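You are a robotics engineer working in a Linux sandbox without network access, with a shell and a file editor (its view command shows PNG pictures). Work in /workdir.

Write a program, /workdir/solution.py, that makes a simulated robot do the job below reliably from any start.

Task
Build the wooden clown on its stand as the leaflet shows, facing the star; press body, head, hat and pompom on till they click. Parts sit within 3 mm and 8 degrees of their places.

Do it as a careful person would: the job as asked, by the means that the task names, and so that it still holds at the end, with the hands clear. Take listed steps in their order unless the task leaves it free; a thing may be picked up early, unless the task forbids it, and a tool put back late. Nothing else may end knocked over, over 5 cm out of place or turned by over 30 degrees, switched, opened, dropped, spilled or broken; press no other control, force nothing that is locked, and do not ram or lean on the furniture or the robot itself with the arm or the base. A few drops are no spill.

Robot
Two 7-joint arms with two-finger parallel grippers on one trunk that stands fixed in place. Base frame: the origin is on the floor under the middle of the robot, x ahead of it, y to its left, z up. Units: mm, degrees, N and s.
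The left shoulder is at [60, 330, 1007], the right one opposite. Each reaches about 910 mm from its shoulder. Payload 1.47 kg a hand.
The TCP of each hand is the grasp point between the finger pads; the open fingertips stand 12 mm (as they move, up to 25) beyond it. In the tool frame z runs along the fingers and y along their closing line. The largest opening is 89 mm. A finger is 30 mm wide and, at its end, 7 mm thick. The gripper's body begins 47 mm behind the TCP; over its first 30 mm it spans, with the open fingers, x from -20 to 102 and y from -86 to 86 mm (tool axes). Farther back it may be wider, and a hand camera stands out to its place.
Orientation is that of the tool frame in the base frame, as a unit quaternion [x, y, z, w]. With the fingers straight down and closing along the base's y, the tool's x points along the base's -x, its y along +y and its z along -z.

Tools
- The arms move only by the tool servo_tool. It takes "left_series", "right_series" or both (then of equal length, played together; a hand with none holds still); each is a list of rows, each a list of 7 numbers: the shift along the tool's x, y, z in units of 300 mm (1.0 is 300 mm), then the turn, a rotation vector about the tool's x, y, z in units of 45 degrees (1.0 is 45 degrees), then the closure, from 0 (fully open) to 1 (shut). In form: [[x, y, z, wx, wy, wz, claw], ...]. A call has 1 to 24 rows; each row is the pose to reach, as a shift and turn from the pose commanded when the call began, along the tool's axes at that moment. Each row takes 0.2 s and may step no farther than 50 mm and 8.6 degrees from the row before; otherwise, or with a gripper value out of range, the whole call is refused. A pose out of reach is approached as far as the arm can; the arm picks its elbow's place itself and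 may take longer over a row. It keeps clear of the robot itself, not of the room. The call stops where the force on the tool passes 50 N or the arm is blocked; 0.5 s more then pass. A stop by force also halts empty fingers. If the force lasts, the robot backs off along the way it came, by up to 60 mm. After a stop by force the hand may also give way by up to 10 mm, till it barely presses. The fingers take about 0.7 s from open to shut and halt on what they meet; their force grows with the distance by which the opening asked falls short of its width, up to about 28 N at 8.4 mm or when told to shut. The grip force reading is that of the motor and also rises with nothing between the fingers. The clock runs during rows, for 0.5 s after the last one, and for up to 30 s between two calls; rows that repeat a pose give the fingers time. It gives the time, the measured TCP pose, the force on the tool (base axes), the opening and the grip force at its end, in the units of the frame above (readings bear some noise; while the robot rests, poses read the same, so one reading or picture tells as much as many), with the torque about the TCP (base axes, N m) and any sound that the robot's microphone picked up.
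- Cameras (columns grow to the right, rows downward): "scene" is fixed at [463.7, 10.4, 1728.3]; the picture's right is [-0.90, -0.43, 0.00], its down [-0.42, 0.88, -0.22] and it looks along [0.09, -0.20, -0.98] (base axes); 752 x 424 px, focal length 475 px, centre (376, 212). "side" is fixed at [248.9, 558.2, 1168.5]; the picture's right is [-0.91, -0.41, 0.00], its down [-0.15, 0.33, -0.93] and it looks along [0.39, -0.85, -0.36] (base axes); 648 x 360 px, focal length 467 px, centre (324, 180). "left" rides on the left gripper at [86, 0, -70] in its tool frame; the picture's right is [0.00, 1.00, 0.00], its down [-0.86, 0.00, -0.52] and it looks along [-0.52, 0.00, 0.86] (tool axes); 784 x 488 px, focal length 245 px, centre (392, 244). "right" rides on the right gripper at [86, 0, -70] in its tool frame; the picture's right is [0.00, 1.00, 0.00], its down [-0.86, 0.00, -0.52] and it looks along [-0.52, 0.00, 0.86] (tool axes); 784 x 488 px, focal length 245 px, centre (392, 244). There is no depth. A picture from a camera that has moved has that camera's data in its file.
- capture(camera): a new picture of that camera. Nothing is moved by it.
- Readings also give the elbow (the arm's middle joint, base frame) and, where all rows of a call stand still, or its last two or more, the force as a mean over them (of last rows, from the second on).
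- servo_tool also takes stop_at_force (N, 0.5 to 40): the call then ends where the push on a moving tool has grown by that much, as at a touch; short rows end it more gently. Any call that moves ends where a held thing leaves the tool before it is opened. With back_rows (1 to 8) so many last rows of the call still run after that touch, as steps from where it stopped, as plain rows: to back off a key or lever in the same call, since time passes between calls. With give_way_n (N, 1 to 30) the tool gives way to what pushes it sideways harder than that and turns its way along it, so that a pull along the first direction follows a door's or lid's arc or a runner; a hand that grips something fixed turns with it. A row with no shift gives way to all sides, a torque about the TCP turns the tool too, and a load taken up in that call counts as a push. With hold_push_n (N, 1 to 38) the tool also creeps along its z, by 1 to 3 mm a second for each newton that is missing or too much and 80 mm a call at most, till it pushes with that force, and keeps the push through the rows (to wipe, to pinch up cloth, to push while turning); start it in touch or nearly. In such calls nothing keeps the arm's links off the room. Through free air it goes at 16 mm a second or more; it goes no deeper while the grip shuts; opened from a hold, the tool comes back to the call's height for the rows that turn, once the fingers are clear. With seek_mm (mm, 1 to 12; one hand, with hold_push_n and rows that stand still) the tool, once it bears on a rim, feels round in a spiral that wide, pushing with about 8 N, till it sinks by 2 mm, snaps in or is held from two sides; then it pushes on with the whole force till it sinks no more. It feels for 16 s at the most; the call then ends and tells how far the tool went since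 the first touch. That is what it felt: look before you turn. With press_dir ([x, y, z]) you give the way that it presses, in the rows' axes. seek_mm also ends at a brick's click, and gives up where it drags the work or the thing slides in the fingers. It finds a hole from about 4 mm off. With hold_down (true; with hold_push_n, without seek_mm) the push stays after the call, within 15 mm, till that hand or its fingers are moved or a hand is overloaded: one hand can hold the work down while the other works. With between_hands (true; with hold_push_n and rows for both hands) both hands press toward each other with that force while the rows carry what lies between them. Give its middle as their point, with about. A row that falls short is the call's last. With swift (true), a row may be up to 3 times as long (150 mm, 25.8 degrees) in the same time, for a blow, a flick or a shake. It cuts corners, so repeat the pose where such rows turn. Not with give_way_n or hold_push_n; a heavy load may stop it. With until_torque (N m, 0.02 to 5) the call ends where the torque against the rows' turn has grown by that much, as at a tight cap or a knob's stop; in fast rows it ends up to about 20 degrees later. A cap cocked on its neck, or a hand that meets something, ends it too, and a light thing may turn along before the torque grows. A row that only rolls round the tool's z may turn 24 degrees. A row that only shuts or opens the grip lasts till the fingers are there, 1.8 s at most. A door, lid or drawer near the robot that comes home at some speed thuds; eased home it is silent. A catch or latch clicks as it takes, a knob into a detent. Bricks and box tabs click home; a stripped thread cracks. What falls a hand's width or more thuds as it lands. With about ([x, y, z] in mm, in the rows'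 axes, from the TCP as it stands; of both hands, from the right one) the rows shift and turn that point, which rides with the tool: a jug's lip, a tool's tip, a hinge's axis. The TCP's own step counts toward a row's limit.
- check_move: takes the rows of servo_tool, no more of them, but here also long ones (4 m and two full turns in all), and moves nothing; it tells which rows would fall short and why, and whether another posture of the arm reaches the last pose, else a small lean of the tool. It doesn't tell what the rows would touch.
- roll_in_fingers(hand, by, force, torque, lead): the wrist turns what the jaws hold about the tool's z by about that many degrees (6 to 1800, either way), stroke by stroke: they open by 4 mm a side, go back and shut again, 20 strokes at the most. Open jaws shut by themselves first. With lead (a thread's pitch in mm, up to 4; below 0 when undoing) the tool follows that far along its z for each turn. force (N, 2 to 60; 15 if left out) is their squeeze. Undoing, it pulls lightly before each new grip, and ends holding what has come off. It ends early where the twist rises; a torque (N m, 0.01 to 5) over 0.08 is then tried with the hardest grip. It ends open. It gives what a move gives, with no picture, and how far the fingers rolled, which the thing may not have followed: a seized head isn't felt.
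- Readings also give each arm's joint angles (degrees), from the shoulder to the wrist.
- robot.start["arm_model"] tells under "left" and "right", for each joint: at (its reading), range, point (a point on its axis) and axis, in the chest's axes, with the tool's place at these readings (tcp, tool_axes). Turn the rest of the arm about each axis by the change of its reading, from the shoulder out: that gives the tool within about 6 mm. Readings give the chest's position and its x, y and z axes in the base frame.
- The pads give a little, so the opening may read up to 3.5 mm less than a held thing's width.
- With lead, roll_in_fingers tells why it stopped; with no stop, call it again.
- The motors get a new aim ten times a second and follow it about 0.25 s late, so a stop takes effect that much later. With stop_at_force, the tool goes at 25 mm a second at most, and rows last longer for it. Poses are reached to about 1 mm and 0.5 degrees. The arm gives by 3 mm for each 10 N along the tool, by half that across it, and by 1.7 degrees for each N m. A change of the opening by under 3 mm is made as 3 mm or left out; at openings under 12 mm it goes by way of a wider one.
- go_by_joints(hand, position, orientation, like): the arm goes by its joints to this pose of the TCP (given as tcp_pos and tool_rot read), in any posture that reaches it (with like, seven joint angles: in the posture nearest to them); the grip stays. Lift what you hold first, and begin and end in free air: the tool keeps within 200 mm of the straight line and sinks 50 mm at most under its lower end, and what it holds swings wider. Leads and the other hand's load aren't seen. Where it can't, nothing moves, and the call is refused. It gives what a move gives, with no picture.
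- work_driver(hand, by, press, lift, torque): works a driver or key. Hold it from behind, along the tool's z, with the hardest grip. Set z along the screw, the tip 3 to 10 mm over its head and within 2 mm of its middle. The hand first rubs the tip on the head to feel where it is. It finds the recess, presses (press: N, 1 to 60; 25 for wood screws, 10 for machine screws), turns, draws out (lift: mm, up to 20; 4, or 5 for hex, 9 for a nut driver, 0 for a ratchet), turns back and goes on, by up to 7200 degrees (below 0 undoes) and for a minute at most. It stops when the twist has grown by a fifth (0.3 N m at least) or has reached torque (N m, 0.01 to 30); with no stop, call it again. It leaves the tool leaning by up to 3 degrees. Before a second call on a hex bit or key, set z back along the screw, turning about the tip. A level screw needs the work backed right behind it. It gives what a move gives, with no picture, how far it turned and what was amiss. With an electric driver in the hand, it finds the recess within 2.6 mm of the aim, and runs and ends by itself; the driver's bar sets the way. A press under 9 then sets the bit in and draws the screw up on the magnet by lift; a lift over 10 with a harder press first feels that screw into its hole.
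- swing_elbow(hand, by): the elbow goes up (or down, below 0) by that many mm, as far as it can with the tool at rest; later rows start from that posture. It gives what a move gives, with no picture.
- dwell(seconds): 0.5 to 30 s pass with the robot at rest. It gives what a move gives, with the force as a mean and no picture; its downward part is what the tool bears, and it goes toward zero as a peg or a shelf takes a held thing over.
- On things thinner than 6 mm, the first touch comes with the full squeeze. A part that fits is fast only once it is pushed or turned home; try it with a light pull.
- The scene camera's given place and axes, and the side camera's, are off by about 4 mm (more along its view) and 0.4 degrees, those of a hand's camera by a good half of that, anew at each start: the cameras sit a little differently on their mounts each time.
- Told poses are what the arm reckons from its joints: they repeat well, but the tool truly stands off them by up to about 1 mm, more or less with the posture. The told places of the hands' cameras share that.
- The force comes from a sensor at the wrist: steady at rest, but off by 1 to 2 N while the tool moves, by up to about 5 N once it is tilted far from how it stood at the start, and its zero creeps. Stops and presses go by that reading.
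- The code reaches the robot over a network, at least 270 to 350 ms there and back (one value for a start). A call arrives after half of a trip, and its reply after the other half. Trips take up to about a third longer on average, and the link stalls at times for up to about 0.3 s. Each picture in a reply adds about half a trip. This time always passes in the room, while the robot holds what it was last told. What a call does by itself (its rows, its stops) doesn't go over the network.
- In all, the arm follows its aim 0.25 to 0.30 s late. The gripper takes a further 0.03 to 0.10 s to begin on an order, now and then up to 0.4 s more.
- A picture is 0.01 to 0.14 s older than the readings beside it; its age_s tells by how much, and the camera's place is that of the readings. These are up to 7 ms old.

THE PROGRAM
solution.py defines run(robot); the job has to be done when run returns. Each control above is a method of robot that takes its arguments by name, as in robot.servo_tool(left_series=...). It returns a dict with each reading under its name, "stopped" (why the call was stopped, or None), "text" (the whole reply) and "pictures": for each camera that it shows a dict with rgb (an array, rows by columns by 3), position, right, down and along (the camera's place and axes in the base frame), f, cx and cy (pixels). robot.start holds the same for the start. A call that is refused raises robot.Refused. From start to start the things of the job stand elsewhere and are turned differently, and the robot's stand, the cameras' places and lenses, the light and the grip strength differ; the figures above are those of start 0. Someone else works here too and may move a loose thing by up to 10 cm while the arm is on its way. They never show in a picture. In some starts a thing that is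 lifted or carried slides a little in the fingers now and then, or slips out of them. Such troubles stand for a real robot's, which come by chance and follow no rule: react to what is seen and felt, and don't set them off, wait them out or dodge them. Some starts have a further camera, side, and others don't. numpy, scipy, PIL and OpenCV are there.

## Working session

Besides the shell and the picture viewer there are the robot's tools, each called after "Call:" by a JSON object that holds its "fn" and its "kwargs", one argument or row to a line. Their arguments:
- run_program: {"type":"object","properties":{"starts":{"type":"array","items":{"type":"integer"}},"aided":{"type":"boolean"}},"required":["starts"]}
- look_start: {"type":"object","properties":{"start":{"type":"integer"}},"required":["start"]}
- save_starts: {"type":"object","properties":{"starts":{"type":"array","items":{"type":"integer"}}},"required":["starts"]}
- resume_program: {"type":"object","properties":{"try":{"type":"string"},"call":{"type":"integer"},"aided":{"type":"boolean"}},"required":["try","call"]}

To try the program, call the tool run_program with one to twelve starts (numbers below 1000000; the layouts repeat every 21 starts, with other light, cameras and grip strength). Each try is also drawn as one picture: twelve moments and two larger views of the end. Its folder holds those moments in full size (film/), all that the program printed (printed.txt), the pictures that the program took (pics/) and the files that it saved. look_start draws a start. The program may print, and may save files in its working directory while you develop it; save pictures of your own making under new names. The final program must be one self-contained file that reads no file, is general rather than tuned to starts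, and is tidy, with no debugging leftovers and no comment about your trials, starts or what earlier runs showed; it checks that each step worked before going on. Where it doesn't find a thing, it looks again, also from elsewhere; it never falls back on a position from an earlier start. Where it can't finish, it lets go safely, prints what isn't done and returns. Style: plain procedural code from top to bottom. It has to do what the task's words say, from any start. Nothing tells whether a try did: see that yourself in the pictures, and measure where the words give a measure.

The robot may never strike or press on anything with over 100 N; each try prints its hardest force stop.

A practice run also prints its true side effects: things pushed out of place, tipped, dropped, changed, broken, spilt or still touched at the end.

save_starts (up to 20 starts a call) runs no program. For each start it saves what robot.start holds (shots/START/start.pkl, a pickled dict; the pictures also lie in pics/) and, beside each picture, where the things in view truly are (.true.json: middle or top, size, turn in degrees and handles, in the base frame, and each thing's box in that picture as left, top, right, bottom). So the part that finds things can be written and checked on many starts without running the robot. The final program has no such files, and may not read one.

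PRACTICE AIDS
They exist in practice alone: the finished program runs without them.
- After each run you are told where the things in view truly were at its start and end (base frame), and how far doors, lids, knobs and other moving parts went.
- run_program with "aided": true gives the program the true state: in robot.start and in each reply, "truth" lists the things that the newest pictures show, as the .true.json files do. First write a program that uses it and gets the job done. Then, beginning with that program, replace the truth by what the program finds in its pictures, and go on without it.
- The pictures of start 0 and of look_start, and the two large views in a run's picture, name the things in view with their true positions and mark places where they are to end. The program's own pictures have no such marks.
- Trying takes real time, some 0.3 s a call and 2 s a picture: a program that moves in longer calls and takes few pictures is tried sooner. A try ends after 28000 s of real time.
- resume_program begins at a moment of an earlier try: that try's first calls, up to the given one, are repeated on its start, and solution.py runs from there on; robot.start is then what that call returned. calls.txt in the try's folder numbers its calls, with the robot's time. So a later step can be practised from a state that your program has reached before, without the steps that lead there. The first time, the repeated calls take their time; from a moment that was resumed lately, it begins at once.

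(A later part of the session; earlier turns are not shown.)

```bash
cd /workdir; cat src/d_arms.py
```

```text
# ---------------------------------------------------------------- arms

JOINT_LOW = np.array([-165, -105, -165, 30, -165, -75, -168.0])
JOINT_HIGH = np.array([165, 108, 165, 170, 165, 140, 168.0])
LINK_RADII = np.array([65, 65, 68, 62, 62, 58, 52, 46, 42, 48, 56, 54, 56, 48, 46.0])
RAISES = ((18, 0, 0), (40, 0, 0), (65, 0, 0), (95, 0, 0), (0, 0, 60), (40, 50, 0), (150, 30, 0), (90, 90, 0),
          (30, 0, 130))       # ways of rising from a pose: up, towards the shoulder, and back along the fingers
EMPTY = 1.5            # fingers that shut further than this hold nothing


class Setback(Exception):
    """A step did not work as planned and has to be planned anew."""


class NoWay(Setback):
    """An arm was not moved, as no free way was found for it."""


def take_readings(reply):
    for hand in HANDS:
        ARMS[hand].update(
            pose=frame(reply[hand + '_tcp_pos'], Rotation.from_quat(reply[hand + '_tool_rot']).as_matrix()),
            joints=np.array(reply[hand + '_joint angles']), opening=reply[hand + '_width'],
            force=np.array(reply[hand + '_force']))
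    LINK['time'] = reply['time']  # DEV
    heard = reply.get('text', '').partition('heard:')[2].partition('\n')[0]
    if heard: log('HEARD', heard)  # DEV
    LINK['clicks'] = LINK.get('clicks', 0) + ('snap' in heard or 'click' in heard)
    return reply


def load_arms(start):
    chest = np.array(start['chest position'])
    for hand in HANDS:
        model = start['arm_model'][hand]
        axes = unit(np.array(model['axis'], float))
        tool = Rotation.from_matrix(np.array(model['tool_axes']).T).as_matrix()
        ARMS[hand] = dict(zero=np.array(model['at']), axes=axes, pivots=np.array(model['point']) + chest,
                          skews=np.array([np.cross(np.eye(3), axis) for axis in axes]),
                          tool=frame(np.array(model['tcp']) + chest, tool),
                          claw=0.0, mount=np.eye(4), load=None, trail=[], barred=[])
    take_readings(start)


def forward(hand, joints):
    """Tool poses for rows of joint angles, with a point on each joint's axis and that axis."""
    arm = ARMS[hand]
    angles = np.radians(np.atleast_2d(joints) - arm['zero'])[..., None, None]
    rotation, shift = np.tile(np.eye(3), (len(angles), 1, 1)), 0
    pivots, axes = [], []
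    for i, skew in enumerate(arm['skews']):
        pivots.append(rotation @ arm['pivots'][i] + shift)
        axes.append(rotation @ arm['axes'][i])
        rotation = rotation @ (np.eye(3) + np.sin(angles[:, i]) * skew + (1 - np.cos(angles[:, i])) * (skew @ skew))
        shift = pivots[-1] - rotation @ arm['pivots'][i]
    return frame(shift, rotation) @ arm['tool'], np.stack(pivots, 1), np.stack(axes, 1)


def inverse(hand, poses, seed=None, rounds=30):
    """Joint angles for tool poses, and which are reached.  The elbow is kept upright and off the wall."""
    poses = poses.reshape(-1, 4, 4)
    joints = np.tile([0.0, 30, 0, 80, 0, 45, 0], (len(poses), 1))
    if seed is None:
        side = 1 if hand == 'right' else -1
        joints[:, 0] = side * heading(poses[:, :3, 3] - 200 * poses[:, :3, 2] - ARMS[hand]['pivots'][0])
        rest = np.swapaxes(forward(hand, joints)[0][:, :3, :3], 1, 2) @ poses[:, :3, :3]
        roll = np.arctan2(rest[:, 1, 0] - rest[:, 0, 1], rest[:, 0, 0] + rest[:, 1, 1])
        joints[:, 6] = np.clip(side * np.degrees(roll), -165, 165)
    else:
        joints[:] = seed
    for step in range(rounds):
        now, pivots, axes = forward(hand, joints)
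        error = np.c_[(poses[:, :3, 3] - now[:, :3, 3]) / 250,
                      np.radians(to_vector(poses[:, :3, :3] @ np.swapaxes(now[:, :3, :3], 1, 2)))]
        columns = np.concatenate([np.cross(axes, now[:, None, :3, 3] - pivots) / 250, axes], 2)
        jacobian = np.swapaxes(columns, 1, 2)
        early = step < rounds - 6
        pull = -np.radians(joints) * [0, 0, 0.3, 0, 0.09, 0, 0] * (early and seed is None)
        if early and hand == 'right':
            forearm = pivots[:, 3] + 40 * axes[:, 4] - 72 * axes[:, 3]
            inward = np.cross(axes[:, :3], forearm[:, None] - pivots[:, :3])[..., 1]
            pull[:, :3] += inward * np.maximum(0, ROOM['wall'] + 135 - forearm[:, 1:2]) / 50000
        damped = jacobian @ columns + np.eye(6) * (0.01 if early else 1e-4)
        change = columns @ np.linalg.solve(damped, error[..., None] - jacobian @ pull[..., None])
        change = np.degrees(change[..., 0] + pull)
        change *= np.minimum(1, 20 / (np.abs(change).max(1, keepdims=True) + 1e-9))
        joints = np.clip(joints + change, JOINT_LOW, JOINT_HIGH)
    now = forward(hand, joints)[0]
    return joints, (length(poses[:, :3, 3] - now[:, :3, 3]) < 1) & (np.abs(poses - now)[:, :3, :3].max((1, 2)) < 0.006)


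def glided(hand, poses, joints):
    """Like inverse, for poses to which the tool glides from some postures: the elbow then goes where it will."""
    return inverse(hand, poses, joints, 6)


def strain(joints):
    """Grows from nothing as postures near a joint's limit, a straight arm or a wrist bent far back."""
    slack = np.minimum(joints - JOINT_LOW, JOINT_HIGH - joints)
    return (np.maximum(0, 1 - slack / 20) ** 2).sum(-1) + (np.maximum(0, -35 - joints[..., 5]) / 20) ** 2


def link_balls(hand, joints):
    """Tool poses, and the centres of balls (with LINK_RADII) that cover the arm."""
    poses, pivots, axes = forward(hand, joints)
    side = 1 if hand == 'left' else -1
    shoulder, elbow, wrist = pivots[:, 1], pivots[:, 3], pivots[:, 4]
    upper, fore, elbow_out, wrist_out = (side * axes[:, i] * sign for i, sign in ((2, -1), (4, -1), (3, 1), (5, 1)))
    flange, knuckle = (poses[:, :3, 3] - back * poses[:, :3, 2] for back in (150, 250))
    return poses, np.stack([
        shoulder + 130 * upper, shoulder + 215 * upper, elbow - 20 * elbow_out, elbow + 72 * elbow_out,
        wrist - 310 * fore + 55 * elbow_out, wrist - 245 * fore + 20 * elbow_out, wrist - 180 * fore,
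        wrist - 120 * fore + 55 * wrist_out, wrist - 60 * fore + 80 * wrist_out, wrist + 70 * wrist_out,
        wrist - 15 * wrist_out, (wrist + knuckle) / 2, knuckle, (knuckle + flange) / 2, flange], 1)


def edge_gap(points, lean=0.0):
    """How far points are from the side wall and from the foot of the leaflets, or from their leaning face."""
    ahead = np.interp(points[..., 1], *ROOM['leaflet']) - points[..., 0]
    return np.minimum(points[..., 1] - ROOM['wall'], 0.96 * ahead + lean * (points[..., 2] - ROOM['top']))


def room_gap(points):
    """How far points are from the table top, the side wall and the leaflets."""
    return np.minimum(points[..., 2] - ROOM['top'], edge_gap(points, 0.28))


def trunk_gap(points):
    """How far points are from the robot's trunk, which lies between, behind and below the shoulders."""
    mirrored = np.stack([points[..., 0], np.abs(points[..., 1]), points[..., 2]], -1)
    return length(np.maximum(mirrored - ARMS['left']['pivots'][1], 0)) - 75


def hand_points(opening):
    opening = round(opening)
    if ('skin', opening) not in MODELS:
        pieces = hand_pieces(opening)
        MODELS['skin', opening] = np.concatenate([surface(pieces[:6], 4)[0], surface(pieces[6:], 9)[0]]
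                                                 + [piece['corners'] for piece in pieces])
    return MODELS['skin', opening]


def hand_gap(poses, opening, points, most=60.0, webbed=False):
    """How far a hand at each of these poses stays from some points, up to most.

    A webbed hand also fills the space through which its fingers shut.
    """
    gaps, pieces = np.full(len(poses), float(most)), hand_pieces(opening)
    pieces = pieces[:10:2] + pieces[10:]
    if webbed:
        pieces.append(block((DARK,), (-15, 15, 0, 1 + opening / 2, -47), (-15, 15, 0, 1 + opening / 2, fingertip(18))))
    if not len(poses):
        return gaps
    spots = poses[:, :3, 3]
    points = points[((points > spots.min(0) - 180 - most) & (points < spots.max(0) + 180 + most)).all(1)]
    for start in range(0, len(poses) if len(points) else 0, 64):
        back = invert(poses[start:start + 64]).astype(np.float32)
        x, y, z = np.swapaxes(back[:, :3, :3] @ points.T.astype(np.float32) + back[:, :3, 3:], 0, 1)
        y = np.abs(y)
        near = (z < 26 + most) & (z > -160 - most) & (y < opening / 2 + 48 + most) & (np.abs(x - 30) < 88 + most)
        near &= (z < -45 + most) | ((np.abs(x) < 19 + most) & (y < opening / 2 + 42 + most))
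        owner = start + np.nonzero(near)[0]
        np.minimum.at(gaps, owner, distance_to(pieces, np.c_[x[near], y[near], z[near]]))
    return gaps


def points_of(things, spacing=None):
    points = np.concatenate([apply(thing['pose'], MODELS[thing['kind']]['points']) for thing in things]
                            + [np.zeros((0, 3))])
    return points if spacing is None else points[thin_out(points, spacing)]


def known_things(*but):
    return [thing for thing in THINGS if not thing.get('lost') and all(thing is not other for other in but)]


def standing_things():
    return [thing for thing in known_things() if all(thing is not ARMS[hand]['load'] for hand in HANDS)]


def arm_gaps(hand, joints, obstacles, other_joints=None):
    """How far an arm's links, short of the hand, stay from the room, the trunk, some points and the other arm."""
    poses, balls = link_balls(hand, joints)
    gaps = np.minimum((room_gap(balls) - LINK_RADII).min(1), (trunk_gap(balls) - LINK_RADII)[:, 2:].min(1))
    high = obstacles[obstacles[:, 2] > balls[..., 2].min() - 120]
    if len(high):
        nearest = KDTree(high[thin_out(high, 12)]).query(balls[:, 6:], distance_upper_bound=130)[0]
        gaps = np.minimum(gaps, (nearest - LINK_RADII[6:]).min(1))
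    if other_joints is not None:
        other_poses, others = link_balls(OTHER[hand], other_joints)
        apart = length(balls[:, :, None] - others[:, None]) - LINK_RADII[:, None] - LINK_RADII
        gaps = np.minimum(gaps, apart.min((1, 2)))
        for tools, links in ((poses, others), (other_poses, balls)):
            for back, radius in ((0, 35), (70, 60)):
                apart = length(backed(tools, back)[:, None, :3, 3] - links) - LINK_RADII - radius
                gaps = np.minimum(gaps, apart[:, :-2].min(1))
    return gaps


def free_gaps(hand, joints, obstacles, other_joints=None):
    """How far an arm, its hand and its load stay from everything, the other arm included."""
    arm, other = ARMS[hand], ARMS[OTHER[hand]]
    other_joints = other['joints'] if other_joints is None else other_joints
    other_pose, other_balls = link_balls(OTHER[hand], other_joints)
    beside = [obstacles, apply(other_pose[0], hand_points(other['opening']))]
    if other['load'] is not None:
        beside.append(apply(other_pose[0] @ other['grip'], MODELS[other['load']['kind']]['points'][::4]))
    beside = np.concatenate(beside)
    poses = forward(hand, joints)[0]
    corners = np.concatenate([piece['corners'] for piece in hand_pieces(arm['opening'])])
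    gaps = np.minimum(arm_gaps(hand, joints, beside, other_joints), hand_gap(poses, arm['opening'], beside, 40, True))
    if arm['load'] is not None:
        model = MODELS[arm['load']['kind']]
        corners = np.concatenate([corners, apply(arm['grip'], model['hull'][thin_out(model['hull'], 8)])])
        for i, local in enumerate(apply(invert(poses @ arm['grip']), beside)):
            near = local[length(local - model['middle']) < model['radius'] + 30]
            gaps[i] = (distance_to(model['core'], near) - 3).min(initial=gaps[i])
    corners = apply(poses, corners)
    gaps = np.minimum(gaps, (length(corners[:, :, None] - other_balls[0]) - LINK_RADII).min((1, 2)))
    return np.minimum(gaps, room_gap(corners).min(1))


def all_obstacles():
    return np.concatenate([points_of(standing_things(), 6), ROOM['clutter']])


def leg_is_free(hand, start, end, obstacles, room):
    """Whether the straight way between two postures keeps clear, with the hand ahead and a load over the table."""
    arm = ARMS[hand]
    way = np.linspace(start, end, int(np.abs(end - start).max() / 3) + 3)
    ahead = forward(hand, way)[0][:, 0, 3]
    if ahead.min() < min(320 if arm['load'] is None else ROOM['front'] + 30, ahead[0], ahead[-1]) - 15:
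        return False
    if any(np.abs(way - barred).max(1).min() < min(8, np.abs(start - barred).max()) for barred in arm['barred'][-4:]):
        return False
    ends = free_gaps(hand, way[[0, -1]], obstacles)
    needed = np.min([np.minimum(room, ends[i] - 2 + 0.4 * np.abs(way - way[i]).max(1)) for i in (0, -1)], 0)
    coarse = np.arange(len(way)) % 4 == 2
    return all((free_gaps(hand, way[some], obstacles) >= needed[some]).all()
               for some in (coarse, ~coarse) if some.any())


def way_out(hand, joints):
    """The end of a short, straight way that takes a hand from a tight spot to where it may safely swing about."""
    obstacles, steps = all_obstacles(), np.arange(8, 73, 8)
    gap = free_gaps(hand, joints[None], obstacles)[0]
    if gap > 17:
        return joints
    pose = forward(hand, joints)[0][0]
    back, inward = -pose[:3, 2], unit((ARMS[hand]['pivots'][0] - pose[:3, 3]) * [1, 1, 0])
    ways = unit(np.r_[[back, UP, back + UP, inward, inward + UP], back + RNG.normal(0, 0.5, (7, 3))])
    postures, reached = glided(hand, shifted(pose, ways[:, None] * steps[:, None]), joints)
    gaps = np.where(reached, free_gaps(hand, postures, obstacles), -np.inf).reshape(len(ways), -1)
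    worth = np.minimum(gaps, 22) - steps / 16 - np.arange(len(ways))[:, None] / 6
    worth[np.minimum.accumulate(gaps, 1) < min(gap - 1, 8)] = -np.inf
    return postures[worth.argmax()] if worth.max() > gap else joints


def get_clear(hand):
    arm = ARMS[hand]
    posture = way_out(hand, arm['joints'])
    if posture is not arm['joints']:
        glide(hand, forward(hand, posture)[0], 12)


def waypoints(hand, ends, obstacles, room, count, low):
    """Free postures for a way between two ends: raised from them, passed lately, and at random towards parking.

    For a low way there are also some with the tool near its straight line.
    """
    arm = ARMS[hand]
    poses = forward(hand, ends)[0]
    back = unit(arm['pivots'][0] - poses[:, :3, 3]) * [1, 1, 0]
    raised = [shifted(backed(poses, retreat), rise * UP + draw * back) for rise, draw, retreat in RAISES]
    raised, reached = inverse(hand, np.array(raised), np.tile(ends, (len(RAISES), 1)), 14)
    enough = np.tile(np.minimum(room, free_gaps(hand, ends, obstacles)), len(RAISES))
    raised = raised[reached & (free_gaps(hand, raised, obstacles) >= enough)]
    shares = RNG.random((count, 1))
    between = ends[0] + shares * (ends[1] - ends[0])
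    strays = between + RNG.random((count, 1)) * (arm['parked'] - between) * [1, 1, 1, 1, 0.5, 0.5, 0]
    strays += RNG.normal(0, 1, (count, 7)) * [10, 10, 8, 10, 20, 20, 20]
    if low:
        spots = (poses[0] + shares[..., None] * (poses[1] - poses[0]))[:, :3, 3]
        spots += RNG.normal((0, 0, 10), (45, 45, 30), (count, 3))
        near, reached = inverse(hand, frame(spots, forward(hand, between)[0][:, :3, :3]), between, 14)
        strays = np.r_[strays[::3], near[reached]]
    others = np.clip([*arm['trail'][-8:], arm['parked'], *strays], JOINT_LOW + 3, JOINT_HIGH - 3)
    others = others[(forward(hand, others)[0][:, 0, 3] > 330) & (free_gaps(hand, others, obstacles) > 25)]
    return np.concatenate([raised, others])


def exposure(spots):
    """From 0 to 1: how likely a thing that fell from some spots would bounce off the table or into other things."""
    others = ROOM['clutter'][thin_out(ROOM['clutter'] * [1, 1, 0], 12), :2]
    margins = np.minimum(spots[..., 0] - ROOM['front'], KDTree(others).query(spots[..., :2])[0] + 30)
    return np.exp(-np.clip(margins, 10, 160) / np.maximum(spots[..., 2] - ROOM['top'], 5))


def carrying_costs(hand, nodes):
    """For the legs between some postures: how far a load goes on each, weighted by its exposure."""
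    arm, count = ARMS[hand], len(nodes)
    halfway = forward(hand, (nodes[:, None] + nodes).reshape(-1, 7) / 2)[0] @ arm['grip']
    spots = centre_of(dict(arm['load'], pose=halfway)).reshape(count, count, 3)
    weights = exposure(spots)
    halves = length(spots - spots.diagonal().T) * (weights + weights.diagonal())
    return halves + halves.T


def cheapest_way(hand, nodes, obstacles, room, patience):
    """The cheapest free way from the first of some postures to the second, if any; legs are checked as needed."""
    costs = length((nodes[:, None] - nodes) * [1, 1, 0.7, 1, 0.4, 0.5, 0.3])
    costs += costs ** 2 / 150 + 15
    risks = 30 * strain(nodes) + 20 * (np.abs(nodes[:, 5] + 13) < 9)      # a straight wrist may flip
    costs += risks + risks[:, None] + (0 if ARMS[hand]['load'] is None else carrying_costs(hand, nodes))
    costs[0, 1] = costs[1, 0] = np.inf
    proven = np.zeros(costs.shape, bool)
    for _ in range(patience):
        onward = dijkstra(costs, indices=1, return_predecessors=True)[1]
        if onward[0] < 0:
            break
        way = [0]
        while way[-1] != 1:
            way.append(onward[way[-1]])
        for a, b in sorted(zip(way, way[1:]), key=lambda leg: min(leg)):
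            proven[a, b] = proven[b, a] = proven[a, b] or leg_is_free(hand, nodes[a], nodes[b], obstacles, room)
            if not proven[a, b]:
                costs[[a, b]] += 6 * ~proven[[a, b]]
                costs[a, b] = np.inf
                costs = np.maximum(costs, costs.T)
                break
        else:
            log('route', hand, 'by', way, 'of', len(nodes), 'tries', _, 'room', room)  # DEV
            return list(nodes[way[1:]])
    return []


def route(hand, goal, patience):
    """Postures that lead an arm freely to a goal: low if it has a load, and closer to things if it must."""
    arm = ARMS[hand]
    ends, obstacles = np.array([arm['joints'], goal]), all_obstacles()
    for room, low in [(20, True)] * (arm['load'] is not None) + [(20, False)] + [(12, False)] * (patience > 200):
        if leg_is_free(hand, *ends, obstacles, room):
            return [goal]
        nodes = np.concatenate([ends, waypoints(hand, ends, obstacles, room, min(patience, 200), low)])
        way = cheapest_way(hand, nodes, obstacles, room, patience)
        if way:
            return way
    if patience > 200:
        arm['barred'] = []
    raise NoWay('no free way for the %s arm' % hand)


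def hop_size(hand, start, end, most):
    """The share of a leg that go_by_joints can take at once, with the tool near its straight line."""
    hops = np.ceil(np.abs(end - start).max() / most + 1e-6)
    while hops < 10:
        spots = forward(hand, np.linspace(start, start + (end - start) / hops, 12))[0][:, :3, 3]
        if (length(spots - np.linspace(spots[0], spots[-1], 12)).max() < 110
                and spots[:, 2].min() > spots[[0, -1], 2].min() - 25):
            break
        hops += 1
    return 1 / hops


def travel(hand, goal, patience=400):
    """Takes an arm to a posture through free air: by its joints, but straight out of and into tight spots."""
    arm, most, end = ARMS[hand], 100.0, goal
    if np.abs(arm['joints'] - end).max() < 5:
        return glide(hand, forward(hand, end)[0], 12)
    get_clear(hand)
    goal = way_out(hand, end)
    way = route(hand, goal, patience)
    arm['trail'] += [arm['joints'], *way[:-1]]
    for _ in range(60):
        share = hop_size(hand, arm['joints'], way[0], most)
        hop = share * (way[0] - arm['joints'])
        posture = arm['joints'] + hop
        pose = forward(hand, posture)[0][0]
        try:
            reply = take_readings(LINK['robot'].go_by_joints(
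                hand=hand, position=pose[:3, 3].tolist(), like=posture.tolist(),
                orientation=Rotation.from_matrix(pose[:3, :3]).as_quat().tolist()))
            most = min(100.0, 1.3 * most)
        except LINK['robot'].Refused:
            log('refused', hand, arm['joints'], posture, 'other', ARMS[OTHER[hand]]['joints'])  # DEV
            if np.abs(hop).max() > 15:
                most = 0.6 * np.abs(hop).max()
                continue
            reply = glide(hand, [pose], stop_at_force=10)
        log('hop', hand, pose[:3, 3], 'q', posture.round(), 'dq', (arm['joints'] - posture).round(), reply['stopped'])  # DEV
        if carry_loads(reply):
            continue
        if reply['stopped'] or length(arm['pose'][:3, 3] - pose[:3, 3]) > 15:
            log('STOPPED', remarks(reply), arm['pose'][:3, 3], pose[:3, 3])  # DEV
            arm['barred'].append(arm['joints'] + 6 * hop / np.abs(hop).max())
            raise Setback('the %s arm was stopped on its way' % hand)
        if np.abs(arm['joints'] - posture).max() > 40:
            way = route(hand, goal, patience)
        elif share == 1:
            way = way[1:]
            if not way and goal is not end:
                return glide(hand, forward(hand, end)[0], 12)
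            if not way:
                return carry_loads(take_readings(LINK['robot'].dwell(seconds=0.5)))
    raise Setback('the %s arm does not arrive' % hand)


def carry_loads(reply):
    """Moves what the hands hold along with them and notices when it is gone; tells of a stop by false alarm."""
    alarm = 'left the tool' in (reply['stopped'] or '')
    if alarm:
        take_readings(LINK['robot'].dwell(seconds=2))
    for hand in HANDS:
        arm = ARMS[hand]
        part = arm['load']
        if part is not None:
            part['pose'] = arm['pose'] @ arm['grip']
            if arm['opening'] < EMPTY:
                arm['load'] = None
                part.update(lost='seat' not in part, fallen=True, looked=False)
                raise Setback('the %s slipped out of the %s hand' % (part['kind'], hand))
    return alarm


def glide(hand, goals, stride=25.0, rest=0, resume=True, **options):
    """Moves the tool along straight lines through some poses, by at most stride mm a row."""
    arm = ARMS[hand]
    here, way = arm['pose'], []
    for goal in goals:
        shift, swing = goal[:3, 3] - here[:3, 3], to_vector(goal[:3, :3] @ here[:3, :3].T)
        count = int(max(1, np.ceil(length(shift) / stride), np.ceil(length(swing) / 5)))
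        shares = np.arange(1, count + 1)[:, None] / count
        way += list(frame(here[:3, 3] + shares * shift, from_vector(shares * swing) @ here[:3, :3]))
        here = goal
    way += [here] * rest
    here = arm['pose']
    while way:
        steps = invert(here) @ np.array(way[:24])
        rows = np.c_[steps[:, :3, 3] / 300, to_vector(steps[:, :3, :3]) / 45, np.full(len(steps), arm['claw'])]
        reply = take_readings(LINK['robot'].servo_tool(**{hand + '_series': rows.tolist()}, **options))
        here, way = way[:24][-1], way[24:]
        log('glide', hand, arm['pose'][:3, 3], 'err', arm['pose'][:3, 3] - here[:3, 3], 'F', arm['force'], 'w', arm['opening'], (reply['stopped'] or '')[:90])  # DEV
        if carry_loads(reply) and resume:
            return glide(hand, goals, stride, rest, False, **options)
        if reply['stopped']:
            break
    return reply


def set_opening(hand, opening):
    """Moves the fingers and waits for them; an opening of nothing grips with full force."""
    ARMS[hand]['claw'] = float(np.clip(1 - opening / FULL_OPENING, 0, 1))
    return glide(hand, [ARMS[hand]['pose']], rest=2)


def snapshot(hand):
    """A picture from a hand's camera, with the places of both hands in it."""
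    arm = ARMS[hand]
    shot = LINK['robot'].capture(camera=hand)
    picture = picture_from(shot['pictures'][hand])
    arm['pose'] = picture['told'] @ invert(CAMERA_MOUNT)
    carry_loads(shot)
    hands = [(hand_pieces(ARMS[each]['opening'])[:10 if each == hand else None], ARMS[each]['pose']) for each in HANDS]
    picture.update(hand=hand, pose=picture['told'] @ arm['mount'], hands=hands)
    if 'table' in arm:
        develop(picture, arm['table'])
    keep(picture, shot)  # DEV
    return picture


def picture_from(shot):
    axes = Rotation.from_matrix(np.array([shot['right'], shot['down'], shot['along']]).T).as_matrix()
    pose = frame(shot['position'], axes)
    return dict(raw=shot['rgb'], told=pose, pose=pose, f=shot['f'], centre=np.array([shot['cx'], shot['cy']], float),
                hand=None, hands=[])
```

```bash
cd /workdir; sed -n 505,545p runs/035_start144/log.txt | cut -c1-330
```

```text
[523|91] SEAT frill side 0.6 height 0.1 tilt 1.0 spin 0.0 None TRUE 
[523|97] plan bead right total 1.1 first 0.6 grips 192 22
[523|97] == bead pick right tilt 45 width 25.6
[531|97] glide left [683.6  17.3 868.9] err [-0.2 -0.2  0.8] F [1.2 1.2 1.1] w 33.6 
[534|97] hop left [ 420.  380. 1080.] q [ -9. -39.  -1. 139.   3.  60. -11.] dq [ 0. -0.  0.  0. -0. -0.  0.] None
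[535|97] route right by [0, np.int32(3), np.int32(1)] of 128 tries 0 room 20
[538|97] hop right [602.5 -78.  833.5] q [  4.  29.  12. 130. -32. -25.  63.] dq [-0. -0.  0.  0.  1. -0. -1.] None
[540|97] hop right [ 630.9 -135.8  820. ] q [  7.  30.   4. 129. -30. -25.  12.] dq [-0.  0.  1.  0.  1. -0. -1.] None
[541|97] hop right [ 630.9 -135.8  802. ] q [  6.  33.   6. 129. -24. -27.   6.] dq [-0. -0.  0.  0.  0. -0. -0.] None
[544|97] glide right [ 630.7 -135.8  802.6] err [0.  0.1 0. ] F [ 0.  -1.  -0.6] w 47.7 
[544|97] picture p070 right bead pick
[544|97] still there? bead support 0.62 of 147 moved [-0.2  0.5  0. ] [ 0.  -0.   0.1] 
[546|97] glide right [ 638.9 -131.1  792.9] err [ 0.8  0.1 -0.6] F [-0.1 -0.6 -0.6] w 47.7 
[548|97] glide right [ 658.7 -120.2  769.7] err [ 0.3 -0.4 -0.4] F [ 0.  -0.8 -1. ] w 47.7 
[550|97] glide right [ 658.2 -120.1  770. ] err [-0.5  0.1  0.3] F [-0.4 -0.9 -0.8] w 25.6 
[550|97] gripped bead opening 25.6 of 25.6
[552|97] glide right [ 658.2 -120.6  805.2] err [ 0.  -0.5  0.2] F [-0.2 -0.9 -1.1] w 25.6 
[552|97] picture p071 right bead pick
[552|97]   rival score 1.11 support 0.56 against 1.12 0.57 
[552|97]   rival score 1.10 support 0.57 against 1.12 0.57 
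[552|97]   rival score 1.09 support 0.52 against 1.12 0.57 
[552|97] hold bead 1 support 0.57 of 181 score 1.12 shift [ 0.1 -0.1 -0.2] turn [-0.  0. -0.]    
[552|97] == bead mount right tilt 45 width 25.6
[552|98] route right by [0, np.int32(138), np.int32(1)] of 184 tries 20 room 20
[556|98] hop right [677.3 -60.  867.6] q [  7.  36.  11.  93.  42.  41. -89.] dq [-25.   7.  20.  22. -57. -50.  69.] stopped (right hand): the arm was blocked (forearm on something outside); the commanded pose is now the measured one
[556|98] STOPPED the right forearm leant on something, up to 38 N | stops so far: 1 | stopped (right hand): the arm was blocked (forearm on something outside); the commanded pose is now the measured one [ 697.9 -155.1  805. ] [677.3 -60.  867.6]
[556|98] SETBACK the right arm was stopped on its way
[556|99] plan bead right total 0.6 first 0.0 grips 193 1
[556|99] == bead mount right tilt 45 width 25.6
[556|100] route right by [0, np.int32(22), np.int32(178), np.int32(1)] of 189 tries 129 room 20
[559|100] hop right [ 658.3 -120.2  805.6] q [  5.  36.   8. 122. -24. -23.   7.] dq [ 0. -0. -0. -0. -1.  0.  1.] None
[562|100] hop right [661.5 -23.6 882.6] q [  8.  33.  16.  97.  32.  32. -70.] dq [-1.  0.  1. -0. -1. -0.  1.] None
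[564|100] hop right [670.2  -7.1 870. ] q [   8.   40.   14.   88.   50.   44. -100.] dq [-1.  0.  2. -0. -1. -0.  1.] None
[565|100] glide right [672.    3.9 858. ] err [ 0.6 -0.2 -0.6] F [ 0.4 -1.  -1.2] w 25.6 
[565|100] picture p072 right bead mount
[565|100] still there? stand support 0.92 of 127 moved [-0.5  1.4  0. ] [-0.  -0.   0.1] 
[569|100] hop left [608.1  48.2 896.6] q [  5.  25.   8. 114.  89.  51.  29.] dq [-2.  0.  2.  0. -1. -1.  0.] None
[570|100] watch left no. 0 cost 4.9 range 154 slope 77 azimuth -66
[570|100] picture p073 left bead mount
[570|101] route left by [0, np.int32(28), np.int32(8), np.int32(1)] of 51 tries 20 room 20
[574|101] hop left [444.2  94.6 857.7] q [ 12.  15.   5. 120.  37.  65.  28.] dq [-2.  0.  2.  0. -0. -0. -0.] None
```

```bash
cd /workdir; cat src/g_hands.py | sed -n 1,420p
```

```text
# ---------------------------------------------------------------- keeping track of things

STAND_LEEWAY = (np.eye(3), (2, 2, 0.3), (0.05, 0.05, 2))
CARRIER_LEEWAY = (np.eye(3), (1.5, 1.5, 1), (0.7, 0.7, 2))
PLACED_LEEWAY = (np.eye(3), (1, 1, 1.5), (2, 2, 8))
TOP_LEEWAY = (np.eye(3), (2, 2, 1), (4, 4, 3))
TOP = ('head', 'hair', 'hat', 'pompom')                         # these lean together on the neck
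MARKED = (*SPINS, 'pompom')                                     # only small marks show how these lie
PLAIN = ('stand', 'clown', 'shoe', 'body', 'head', 'arm', 'balloon')    # these show a sharp outline from all sides


def the(kind):
    return next(thing for thing in THINGS if thing['kind'] == kind)


def placed_things():
    return [thing for thing in THINGS if 'seat' in thing]


def is_missing(thing):
    """Whether the last fit showed that a thing is not where it was thought to be."""
    least = 0.55 if thing['kind'] == 'stand' else 0.42 if thing['kind'] in PLAIN else 0.3
    return thing['shown'] >= 25 and thing['support'] < least


def misfit(kind, pose, place):
    """How far a part is off a place: sideways, upward, tilted, and turned about the upright."""
    off = invert(place) @ pose
    if kind in TWO_SIDED and off[2, 2] < 0:
        off = off @ flip(kind)
    return length(off[:2, 3]), off[2, 3], angle_between(off[:3, 2], UP), 0.0 if kind in ROUND else heading(off[:3, 0])


def aligned(kind, place, pose):
    """A place, turned as a round part already is."""
    if kind not in ROUND:
        return place
    place = place @ flip(kind) if kind in TWO_SIDED and pose[2, 2] < 0 else place
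    return place @ frame(rotation=turn('Z', to_vector(place[:3, :3].T @ pose[:3, :3])[2]))


def place_of(kind, seat):
    """Where a seat is now: on what carries it, and turned as the stand has it."""
    carrier = the(STEPS[kind]['carrier'])
    if carrier['kind'] in SLABS:
        return carrier['pose'] @ seat
    return frame((carrier['pose'] @ invert(carrier['seat']) @ seat)[:3, 3], (the('stand')['pose'] @ seat)[:3, :3])


def views_of(spot, slopes, things=()):
    """Close pictures of a spot from several sides, each at its own angle from straight down."""
    pictures = []
    for hand in sorted(HANDS, key=lambda hand: length(spot - ARMS[hand]['pivots'][0])):
        if ARMS[hand]['load'] is None and len(pictures) < len(slopes):
            park(OTHER[hand])
            for i, slope in list(enumerate(slopes))[len(pictures):]:
                azimuth = heading(spot - ARMS[hand]['pivots'][0]) + (-45, 45, 0)[i % 3]
                try:
                    pictures.append(watch(hand, spot, aim(azimuth, slope)[:, 2], things, pictures))
                except NoWay:
                    break
    return pictures


def clown_so_far():
    """The stand with all that is on it as one thing, and the things besides."""
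    stand = the('stand')
    on_it = [thing for thing in known_things() if 'seat' in thing]
    return joined('clown', [stand] + on_it, MODELS['stand']['middle']), known_things(stand, *on_it)


def is_there(thing, pictures):
    """Fits a thing to new pictures, if it is about where it was; tells whether it is.

    As the stand is often hidden, it is judged with all that is on it.
    """
    axes, shifts, turns = leeway_at_rest(thing)
    leeway = (axes, np.minimum(shifts, (4, 4, 0.4)), np.minimum(turns, (1.5, 1.5, 6)))
    finds = [(dict(thing), known_things(thing))] + ([clown_so_far()] if thing['kind'] == 'stand' else [])
    for find, around in finds:
        fit(pictures, [find], [leeway], around, anchor=pictures[0]['hand'])
    log('still there?', thing['kind'], 'support %.2f of %d moved' % (find['support'], find['shown']), centre_of(finds[0][0]) - centre_of(thing), to_vector(finds[0][0]['pose'][:3, :3] @ thing['pose'][:3, :3].T), truth_error(finds[0][0]))  # DEV
    if is_missing(find) or length(centre_of(find) - centre_of(thing)) > 8:
        return False
    former, thing['pose'] = thing['pose'], finds[0][0]['pose']
    if thing['kind'] == 'stand':
        move_stand(former)
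    return True


def check_presence(thing, picture):
    if not is_there(thing, [picture]):
        thing.update(lost='seat' not in thing, looked=False)
        raise Setback('the %s is not where it was' % thing['kind'])


def move_stand(former, but=()):
    """Carries the placed parts along with the stand."""
    for thing in placed_things():
        if all(thing is not other for other in but):
            thing['pose'] = the('stand')['pose'] @ invert(former) @ thing['pose']


def inspect(part):
    """Looks closely at how a loose part lies."""
    kind = part['kind']
    slopes = (62, 62, 62) if kind == 'shoe' else (55, 55, 10)[:2 + (kind in MARKED)]
    pictures = views_of(centre_of(part), slopes, [part])
    part['looked'] = True
    if pictures:
        around = known_things(part)
        rival = look_for(pictures, kind, around, centre_of(part), 25, anywhere=True)
        best = refine(pictures, dict(part), around)
        if rival and rival['score'] > best['score'] + 0.05 * (kind not in LYING):
            best = rival
        if kind in LYING:
            best = best_spin(pictures, best, around, MODELS[kind]['rests'])
        if kind == 'pompom':
            best['pose'] = set_on_table(kind, np.eye(3), centre_of(best), anywhere=True)
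            turn_to_tufts(pictures, refine(pictures, best, around), around, 0.5 if part.get('fallen') else 1.0)
            refine(pictures, best, around)
        best = settle(pictures, best, around)
        part.update(pose=best['pose'], score=best['score'], lost=best['score'] < SURE[kind] - 0.3)
        log('inspected', kind, 'score %.2f' % best['score'], truth_error(part))  # DEV


def search(thing, pictures, near, reach):
    """Looks for a lost thing in some pictures, and closer at doubtful finds; tells whether it is found."""
    kind, around = thing['kind'], known_things(thing)
    for _ in range(3):
        finds = []
        for anywhere in (False, True):
            finds += filter(None, [look_for(pictures, kind, around, near, reach, anywhere, 10)])
            if finds and finds[0]['score'] > SURE[kind] and not thing.get('fallen'):
                break
        find = max(finds, key=lambda find: find['score'] + 0.05 * (find['pose'][2, 2] > 0.999), default=None)
        if find is None or find['score'] < SURE[kind] - 0.55:
            break
        around.append(dict(find))
        if find['score'] < SURE[kind]:
            THINGS.append(find)
            try:
                inspect(find)
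            finally:
                THINGS.pop()
        if find['score'] > SURE[kind] - 0.2:
            log('found again', kind, centre_of(find), 'score %.2f' % find['score'], truth_error(find))  # DEV
            thing.update(pose=find['pose'], score=find['score'], lost=False, looked=find.get('looked', False))
            if 'seat' in thing and misfit(kind, thing['pose'], place_of(kind, thing['seat']))[0] > 4:
                del thing['seat']
            return True
    return False


def search_stand(stand, pictures, near, reach):
    """Looks for the stand with all that is on it, or else for its plate alone; tells whether it is found."""
    former, around = stand['pose'], clown_so_far()[1]
    for kind in ('clown', 'stand'):
        find = look_for(pictures, kind, around, near, reach, seeds=8)
        if find and find['score'] > SURE[kind] - 0.3:
            stand.update(pose=find['pose'], lost=False)
            log('found again stand as', kind, centre_of(find), 'score %.2f' % find['score'], truth_error(stand))  # DEV
            move_stand(former)
            return True
    return False


def lid_over(thing):
    """Points that cover wherever a lost thing may be by now, but leave the hands a way out; and their middle."""
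    if thing['pose'] is None:
        return np.zeros((0, 3)), np.zeros(3)
    tall = points_of([thing] + placed_things() * (thing['kind'] == 'stand'))[:, 2].max()
    middle = np.r_[centre_of(thing)[:2], ROOM['top'] + 45 if thing.get('fallen') else tall]
    lid = middle + np.mgrid[-130:131:13, -130:131:13, 0:1].reshape(3, -1).T
    for arm in ARMS.values():
        lid = lid[distance_to(hand_pieces(arm['opening']), apply(invert(arm['pose']), lid)) > 30]
    return lid[length(lid - middle) < 135], middle


def find_again(thing):
    """Looks for a lost thing from above: first near where it was, then all over the table."""
    clutter, stand, (lid, middle) = ROOM['clutter'], the('stand'), lid_over(thing)
    for reach in (190, np.inf)[thing['pose'] is None:]:
        ROOM['clutter'] = np.r_[clutter, lid]
        try:
            if np.isinf(reach):
                empty_hands()
            pictures = sweep(25) if np.isinf(reach) else views_of(middle + 30 * UP, (25, 25, 10))
        finally:
            ROOM['clutter'] = clutter
        if pictures and not stand.get('lost') and not is_there(stand, pictures):
            stand['lost'] = not search_stand(stand, pictures, centre_of(stand), 190)
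        if (search_stand if thing is stand else search)(thing, pictures, middle, reach):
            gaps = distance_to(MODELS[thing['kind']]['core'], apply(invert(thing['pose']), clutter))
            ROOM['clutter'] = clutter[gaps > 12]
            return
    thing.update(lost='seat' not in thing, searches=thing.get('searches', 0) + 1)
    raise Setback('the %s is nowhere to be seen' % thing['kind'])


def hold_leeway(hand, slide=1.0, twist=1.0):
    """How far a held part may be off, in units of a snug hold.  It slides down the pads, along the first axis."""
    across = ARMS[hand]['pose'][:3, 1]
    down = unit(across * across[2] - UP + 0.01 * ARMS[hand]['pose'][:3, 2])
    return (np.stack([down, across, np.cross(down, across)], 1), (1.1 * slide, 0.5, 0.7 + 0.4 * twist),
            (0.5 + 0.7 * twist, 1.2 * twist, 0.5 + 0.7 * twist))


def slid_pose(hand, pictures):
    """Of the poses to which a held part may have slid, the one that best agrees with the pictures."""
    arm, count = ARMS[hand], 400
    grips, pads = arm['grip'][None], frame((fingertip(arm['opening']) - 6) * UP)
    for scale in (1, 0.6, 0.3, 0.15):
        steps = RNG.normal(0, scale, (count, 6)) * (4, 0.3, 4, 4, 18, 4)
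        grips = pads @ frame(steps[:, :3], from_vector(steps[:, 3:])) @ invert(pads) @ np.resize(grips, (count, 4, 4))
        grips = grips[np.argsort(-likeness(pictures, arm['load']['kind'], arm['pose'] @ grips))[:10]]
    return arm['pose'] @ grips[0]


def measure_hold(hand, pictures, steady=False):
    """Finds how a part sits in a hand, and tells whether it has slid much.

    Only a clear slide counts in a single picture, or if the hold is steady: just seen from all sides.
    """
    arm = ARMS[hand]
    part, around = arm['load'], known_things(arm['load'])
    kind, settled = part['kind'], arm['pose'] @ arm['settled']
    best = snug = dict(part, pose=settled, steady=steady)
    refine(pictures, snug, around, (4, 3, 2, 2), hand, hold_leeway(hand))
    margin = (0.03 if kind in PLAIN else 0.08) * (1 + (len(pictures) == 1)) + 0.08 * steady
    rivals = [(shifted(settled, 4 * hold_leeway(hand)[0][:, 0]), 1), (part['pose'], 6)]
    if kind == 'pompom':
        turned = dict(snug)
        if turn_to_tufts(pictures, turned, around, 0.8):
            best, rivals = refine(pictures, turned, around, (4, 3, 2, 2), hand, hold_leeway(hand, 2, 6)), []
    elif snug['support'] < 0.7:
        rivals.append((slid_pose(hand, pictures), 6))
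    for pose, twist in rivals:
        rival = dict(part, pose=pose, steady=steady)
        refine(pictures, rival, around, (8, 6, 4, 3, 2), hand, hold_leeway(hand, 3, twist))
        log('  rival score %.2f support %.2f against %.2f %.2f' % (rival['score'], rival['support'], best['score'], best['support']), truth_error(rival))  # DEV
        if rival['support'] > max(best['support'] + margin, 0.5) and rival['score'] > best['score']:
            best = rival
    tilt, spin = misfit(kind, best['pose'], part['pose'])[2:]
    slid = length(centre_of(best) - centre_of(part)) > 4 or max(tilt, abs(spin)) > 11
    change = invert(arm['pose']) @ best['pose'] @ invert(arm['grip'])  # DEV
    log('hold', kind, len(pictures), 'support %.2f of %d score %.2f' % (best['support'], best['shown'], best['score']), 'shift', (centre_of(best) - centre_of(part)) @ arm['pose'][:3, :3], 'turn', to_vector(change[:3, :3]), truth_error(best), 'LOOSE' * (best is not snug), 'SLID' * int(slid), 'marked %.2f' % best.get('marked', 0) if kind in SPINS else '')  # DEV
    if is_missing(best):
        carry_loads(take_readings(LINK['robot'].dwell(seconds=1.5)))
        if abs(arm['opening'] - arm['width']) > 4 or len(pictures) > 1 and best['support'] < 0.2:
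            put_away(hand)
            raise Setback('the %s is not seen in the %s hand' % (kind, hand))
    elif best is not snug or len(pictures) > 1:
        arm['grip'], part['pose'] = invert(arm['pose']) @ best['pose'], best['pose']
        if best is not snug or len(pictures) > 2 or slid:
            arm['settled'] = arm['grip']
        return slid
    return False


def check_hold(hand, pictures, steady=False):
    if measure_hold(hand, pictures, steady):
        raise Setback('the %s has slid in the fingers' % ARMS[hand]['load']['kind'])


def measure_seat(part, seat, pictures, hand, steady=False):
    """Fits a part with the stand and with what carries it; gives its seat in the base frame, as a hand reckons.

    Stand and carrier are given little leeway if they are steady: just seen from all sides.
    """
    stand, carrier = the('stand'), the(STEPS[part['kind']]['carrier'])
    things = [part, stand] + [carrier] * (carrier is not stand)
    leeways = [hold_leeway(hand) if holder_of(part) else PLACED_LEEWAY]
    for axes, *sizes in (STAND_LEEWAY, CARRIER_LEEWAY):
        leeways.append((axes, *np.multiply(sizes, 0.15 if steady else 1)))
    formers = [thing['pose'] for thing in things]
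    fit(pictures, things, leeways[:len(things)], known_things(*things), (6, 4, 3, 2, 2), hand)
    log('  fitted', ' '.join('%s %.2f/%d %s' % (t['kind'], t['support'], t['shown'], truth_error(t)) for t in things), 'spread', part.get('spread', np.zeros(6)).round(1))  # DEV
    if is_missing(carrier):
        if stand['support'] < 0.6:
            for thing, pose in zip(things, formers):
                thing['pose'] = pose
            stand['lost'] = True
            raise Setback('the stand is not where it was')
        things.pop()['pose'] = formers[2]
    move_stand(formers[1], things)
    if holder_of(part):
        ARMS[hand]['grip'] = invert(ARMS[hand]['pose']) @ part['pose']
    return place_of(part['kind'], seat)


def joined(name, things, middle):
    """Some things as one, the way the leaflet has them, with the stand's frame as its own."""
    pieces, probes = [], []
    for thing in things:
        model, seat = MODELS[thing['kind']], thing.get('seat', frame())
        pieces += [solid(piece['colours'], apply(seat, piece['corners']), piece['weight'], piece['rough'])
                   for piece in model['pieces']]
        probes.append((apply(seat, model['probes']), model['normals'] @ seat[:3, :3].T, model['colours'],
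                       model['weights'] * np.sqrt(len(model['points']))))
    points, normals, colours, weights = map(np.concatenate, zip(*probes))
    bare = distance_to(pieces, points + 1.5 * normals) > 0
    MODELS[name] = dict(MODELS['stand'], pieces=pieces, middle=middle, probes=points[bare], normals=normals[bare],
                        colours=colours[bare], weights=weights[bare] / weights[bare].sum())
    return dict(kind=name, pose=the('stand')['pose'])


def measure_lean(pictures):
    """Fits the head with all that it carries, as it leans on the neck; tells how far the pompom stands off for that."""
    base, top = joined('base', map(the, ('stand', 'body')), 0 * UP), joined('top', map(the, TOP), 128 * UP)
    around = [thing for thing in known_things() if thing['kind'] not in ('stand', 'body', *TOP)]
    fit(pictures, [base, top], [STAND_LEEWAY, TOP_LEEWAY], around, (10, 6, 4, 3, 2, 2), pictures[0]['hand'])
    log('  lean', apply(invert(base['pose']) @ top['pose'], 204 * UP[None])[0], 'supports %.2f/%d %.2f/%d' % (base['support'], base['shown'], top['support'], top['shown']), 'TRUE', true_seat(the('pompom')))  # DEV
    if min(base['support'], top['support']) < 0.4:
        return 0.0
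    former, the('stand')['pose'] = the('stand')['pose'], base['pose']
    move_stand(former)
    for kind in TOP:
        the(kind)['pose'] = top['pose'] @ the(kind)['seat']
    return length(apply(invert(base['pose']) @ top['pose'], 204 * UP[None])[0, :2])


def hanging_pose(kind, place, pictures):
    """Of the poses in which a part may hang on its peg, the one that best agrees with the pictures."""
    count, entry = 500, STEPS[kind]['entry']
    steps = np.c_[RNG.uniform(0, entry, count), RNG.normal(0, 3, (count, 2)), RNG.uniform(-180, 180, count)]
    steps[::2, 0] = 0
    for scale in (1, 0.4, 0):
        poses = place @ frame(np.clip(steps[:, :1], 0, entry + 2) * UP, turn('XYZ', *steps[:, 1:].T))
        order = np.argsort(-likeness(pictures, kind, poses))
        steps = steps[order[np.arange(count) % 10]] + RNG.normal(0, scale, (count, 4)) * (3, 3, 3, 8)
    return poses[order[0]]


def tip_is_bare(place, pictures):
    """Whether the pictures from above show the tip of the hat at the place where the pompom should cover it."""
    points, shares = apply(place, np.mgrid[-1:2:2, -1:2:2, 1:6:2].reshape(3, -1).T), []
    for picture in pictures:
        index, seen = index_at(picture, points)
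        seen &= picture['pose'][2, 3] > place[2, 3]
        shares += list(MODELS['colours'][index[seen]][:, MAIN_COLOURS['hat']].sum(1))
    return sum(shares) > 0.35 * len(shares)


def judge_seat(part, pictures):
    """Notes as a placed part's fault what the pictures show to be wrong with it; more lenient after each correction."""
    kind, hand, around = part['kind'], pictures[0]['hand'], known_things(part)
    lean = measure_lean(pictures) if kind == 'pompom' and all('seat' in the(each) for each in TOP) else 0
    part['pose'] = place_of(kind, part['seat'])
    place = measure_seat(part, part['seat'], pictures, hand)
    if part['support'] < 0.75:
        rival = dict(kind=kind, pose=hanging_pose(kind, place, pictures))
        refine(pictures, rival, around, (4, 3, 2, 2), hand, (np.eye(3), (1, 1, 2), (4, 4, 8)))
        log('  hanging support %.2f against %.2f' % (rival['support'], part['support']), truth_error(rival))  # DEV
        if rival['support'] > max(part['support'] + 0.1, 0.5):
            part.update(pose=rival['pose'], support=rival['support'])
    if kind == 'head' and spin_to_marks(pictures, part, around):
        refine(pictures, part, around, (4, 3, 2, 2), hand, PLACED_LEEWAY)
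    side, height, tilt, spin = misfit(kind, part['pose'], place)
    leniency = min(part.get('corrections', 0), 3)
    if (tip_is_bare(place, pictures) if kind == 'pompom' else is_missing(part)) or side > 4 or tilt > 25:
        part['fault'] = 'is off its peg'
    elif abs(spin) > 3.5 + (0.5 if kind == 'arm' else 1.0) * leniency:
        part['fault'] = 'sits askew'
    elif kind == 'head' and part['marked'] < 0.25 and not leniency:
        part['fault'] = 'is not checked'
    elif kind in CLICKING and not part['clicked']:
        part['fault'] = 'has not clicked'
    elif height > (2.8 if kind in ('arm', 'balloon') else 2.1) + 0.3 * leniency:
        part['fault'] = 'sits askew'
    elif lean > 1.7 + 0.3 * leniency:
        part['fault'] = 'leans'
    else:
        part['fault'] = None
    log('SEAT', kind, 'side %.1f height %.1f tilt %.1f spin %.1f' % (side, height, tilt, spin), part['fault'], 'TRUE', true_seat(part))  # DEV
    return place


# ---------------------------------------------------------------- handling

def go_to(hand, pose, posture):
    joints, reached = inverse(hand, pose, posture, 14)
    if not reached[0]:
        raise Setback('the %s arm does not reach' % hand)
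    travel(hand, joints[0])


def feel_to(hand, goal, force=6.0, stride=5.0):
    """Moves the tool straight to a pose, or till it touches, and leaves no push; tells how far it stays short."""
    arm = ARMS[hand]
    free = arm['force']
    for _ in range(4):
        before = arm['pose'][:3, 3]
        stopped = glide(hand, [goal], stride, stop_at_force=force)['stopped']
        short = (goal - arm['pose'])[:3, 3]
        if not stopped or length(arm['pose'][:3, 3] - before) < 1.5:
            break
    if not stopped and length(short) > 1.2 and (free - arm['force']) @ unit(short) > 1.5:
        glide(hand, [shifted(arm['pose'], -0.8 * short)])
    return length(short)


def press(hand):
    """Pushes straight down, harder and harder, until a click is heard or the hand slides; then eases off."""
    arm, clicks = ARMS[hand], LINK['clicks']
    start, free, asked = arm['pose'][:3, 3], arm['force'], np.zeros(3)
    for _ in range(24):
        step = -2.2 * UP + 0.3 * (arm['force'] - free) * [1, 1, 0]
        if glide(hand, [shifted(arm['pose'], step)], rest=1)['stopped']:
            return
        asked += step
        if LINK['clicks'] > clicks or start[2] - arm['pose'][2, 3] > 5.5 or (arm['force'] - free)[2] > 43:
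            break
    log('pressed', 'F', arm['force'] - free, 'moved', arm['pose'][:3, 3] - start, 'asked', asked, 'CLICK' * (LINK['clicks'] > clicks))  # DEV
    glide(hand, [shifted(arm['pose'], 0.92 * (arm['pose'][:3, 3] - start - asked))], 6)


def roomy_opening(tool, width, obstacles):
    """The widest useful opening that leaves the fingers as much room as a narrow one."""
    openings = [min(width + extra, FULL_OPENING) for extra in (PLAY, 14, 22)]
```

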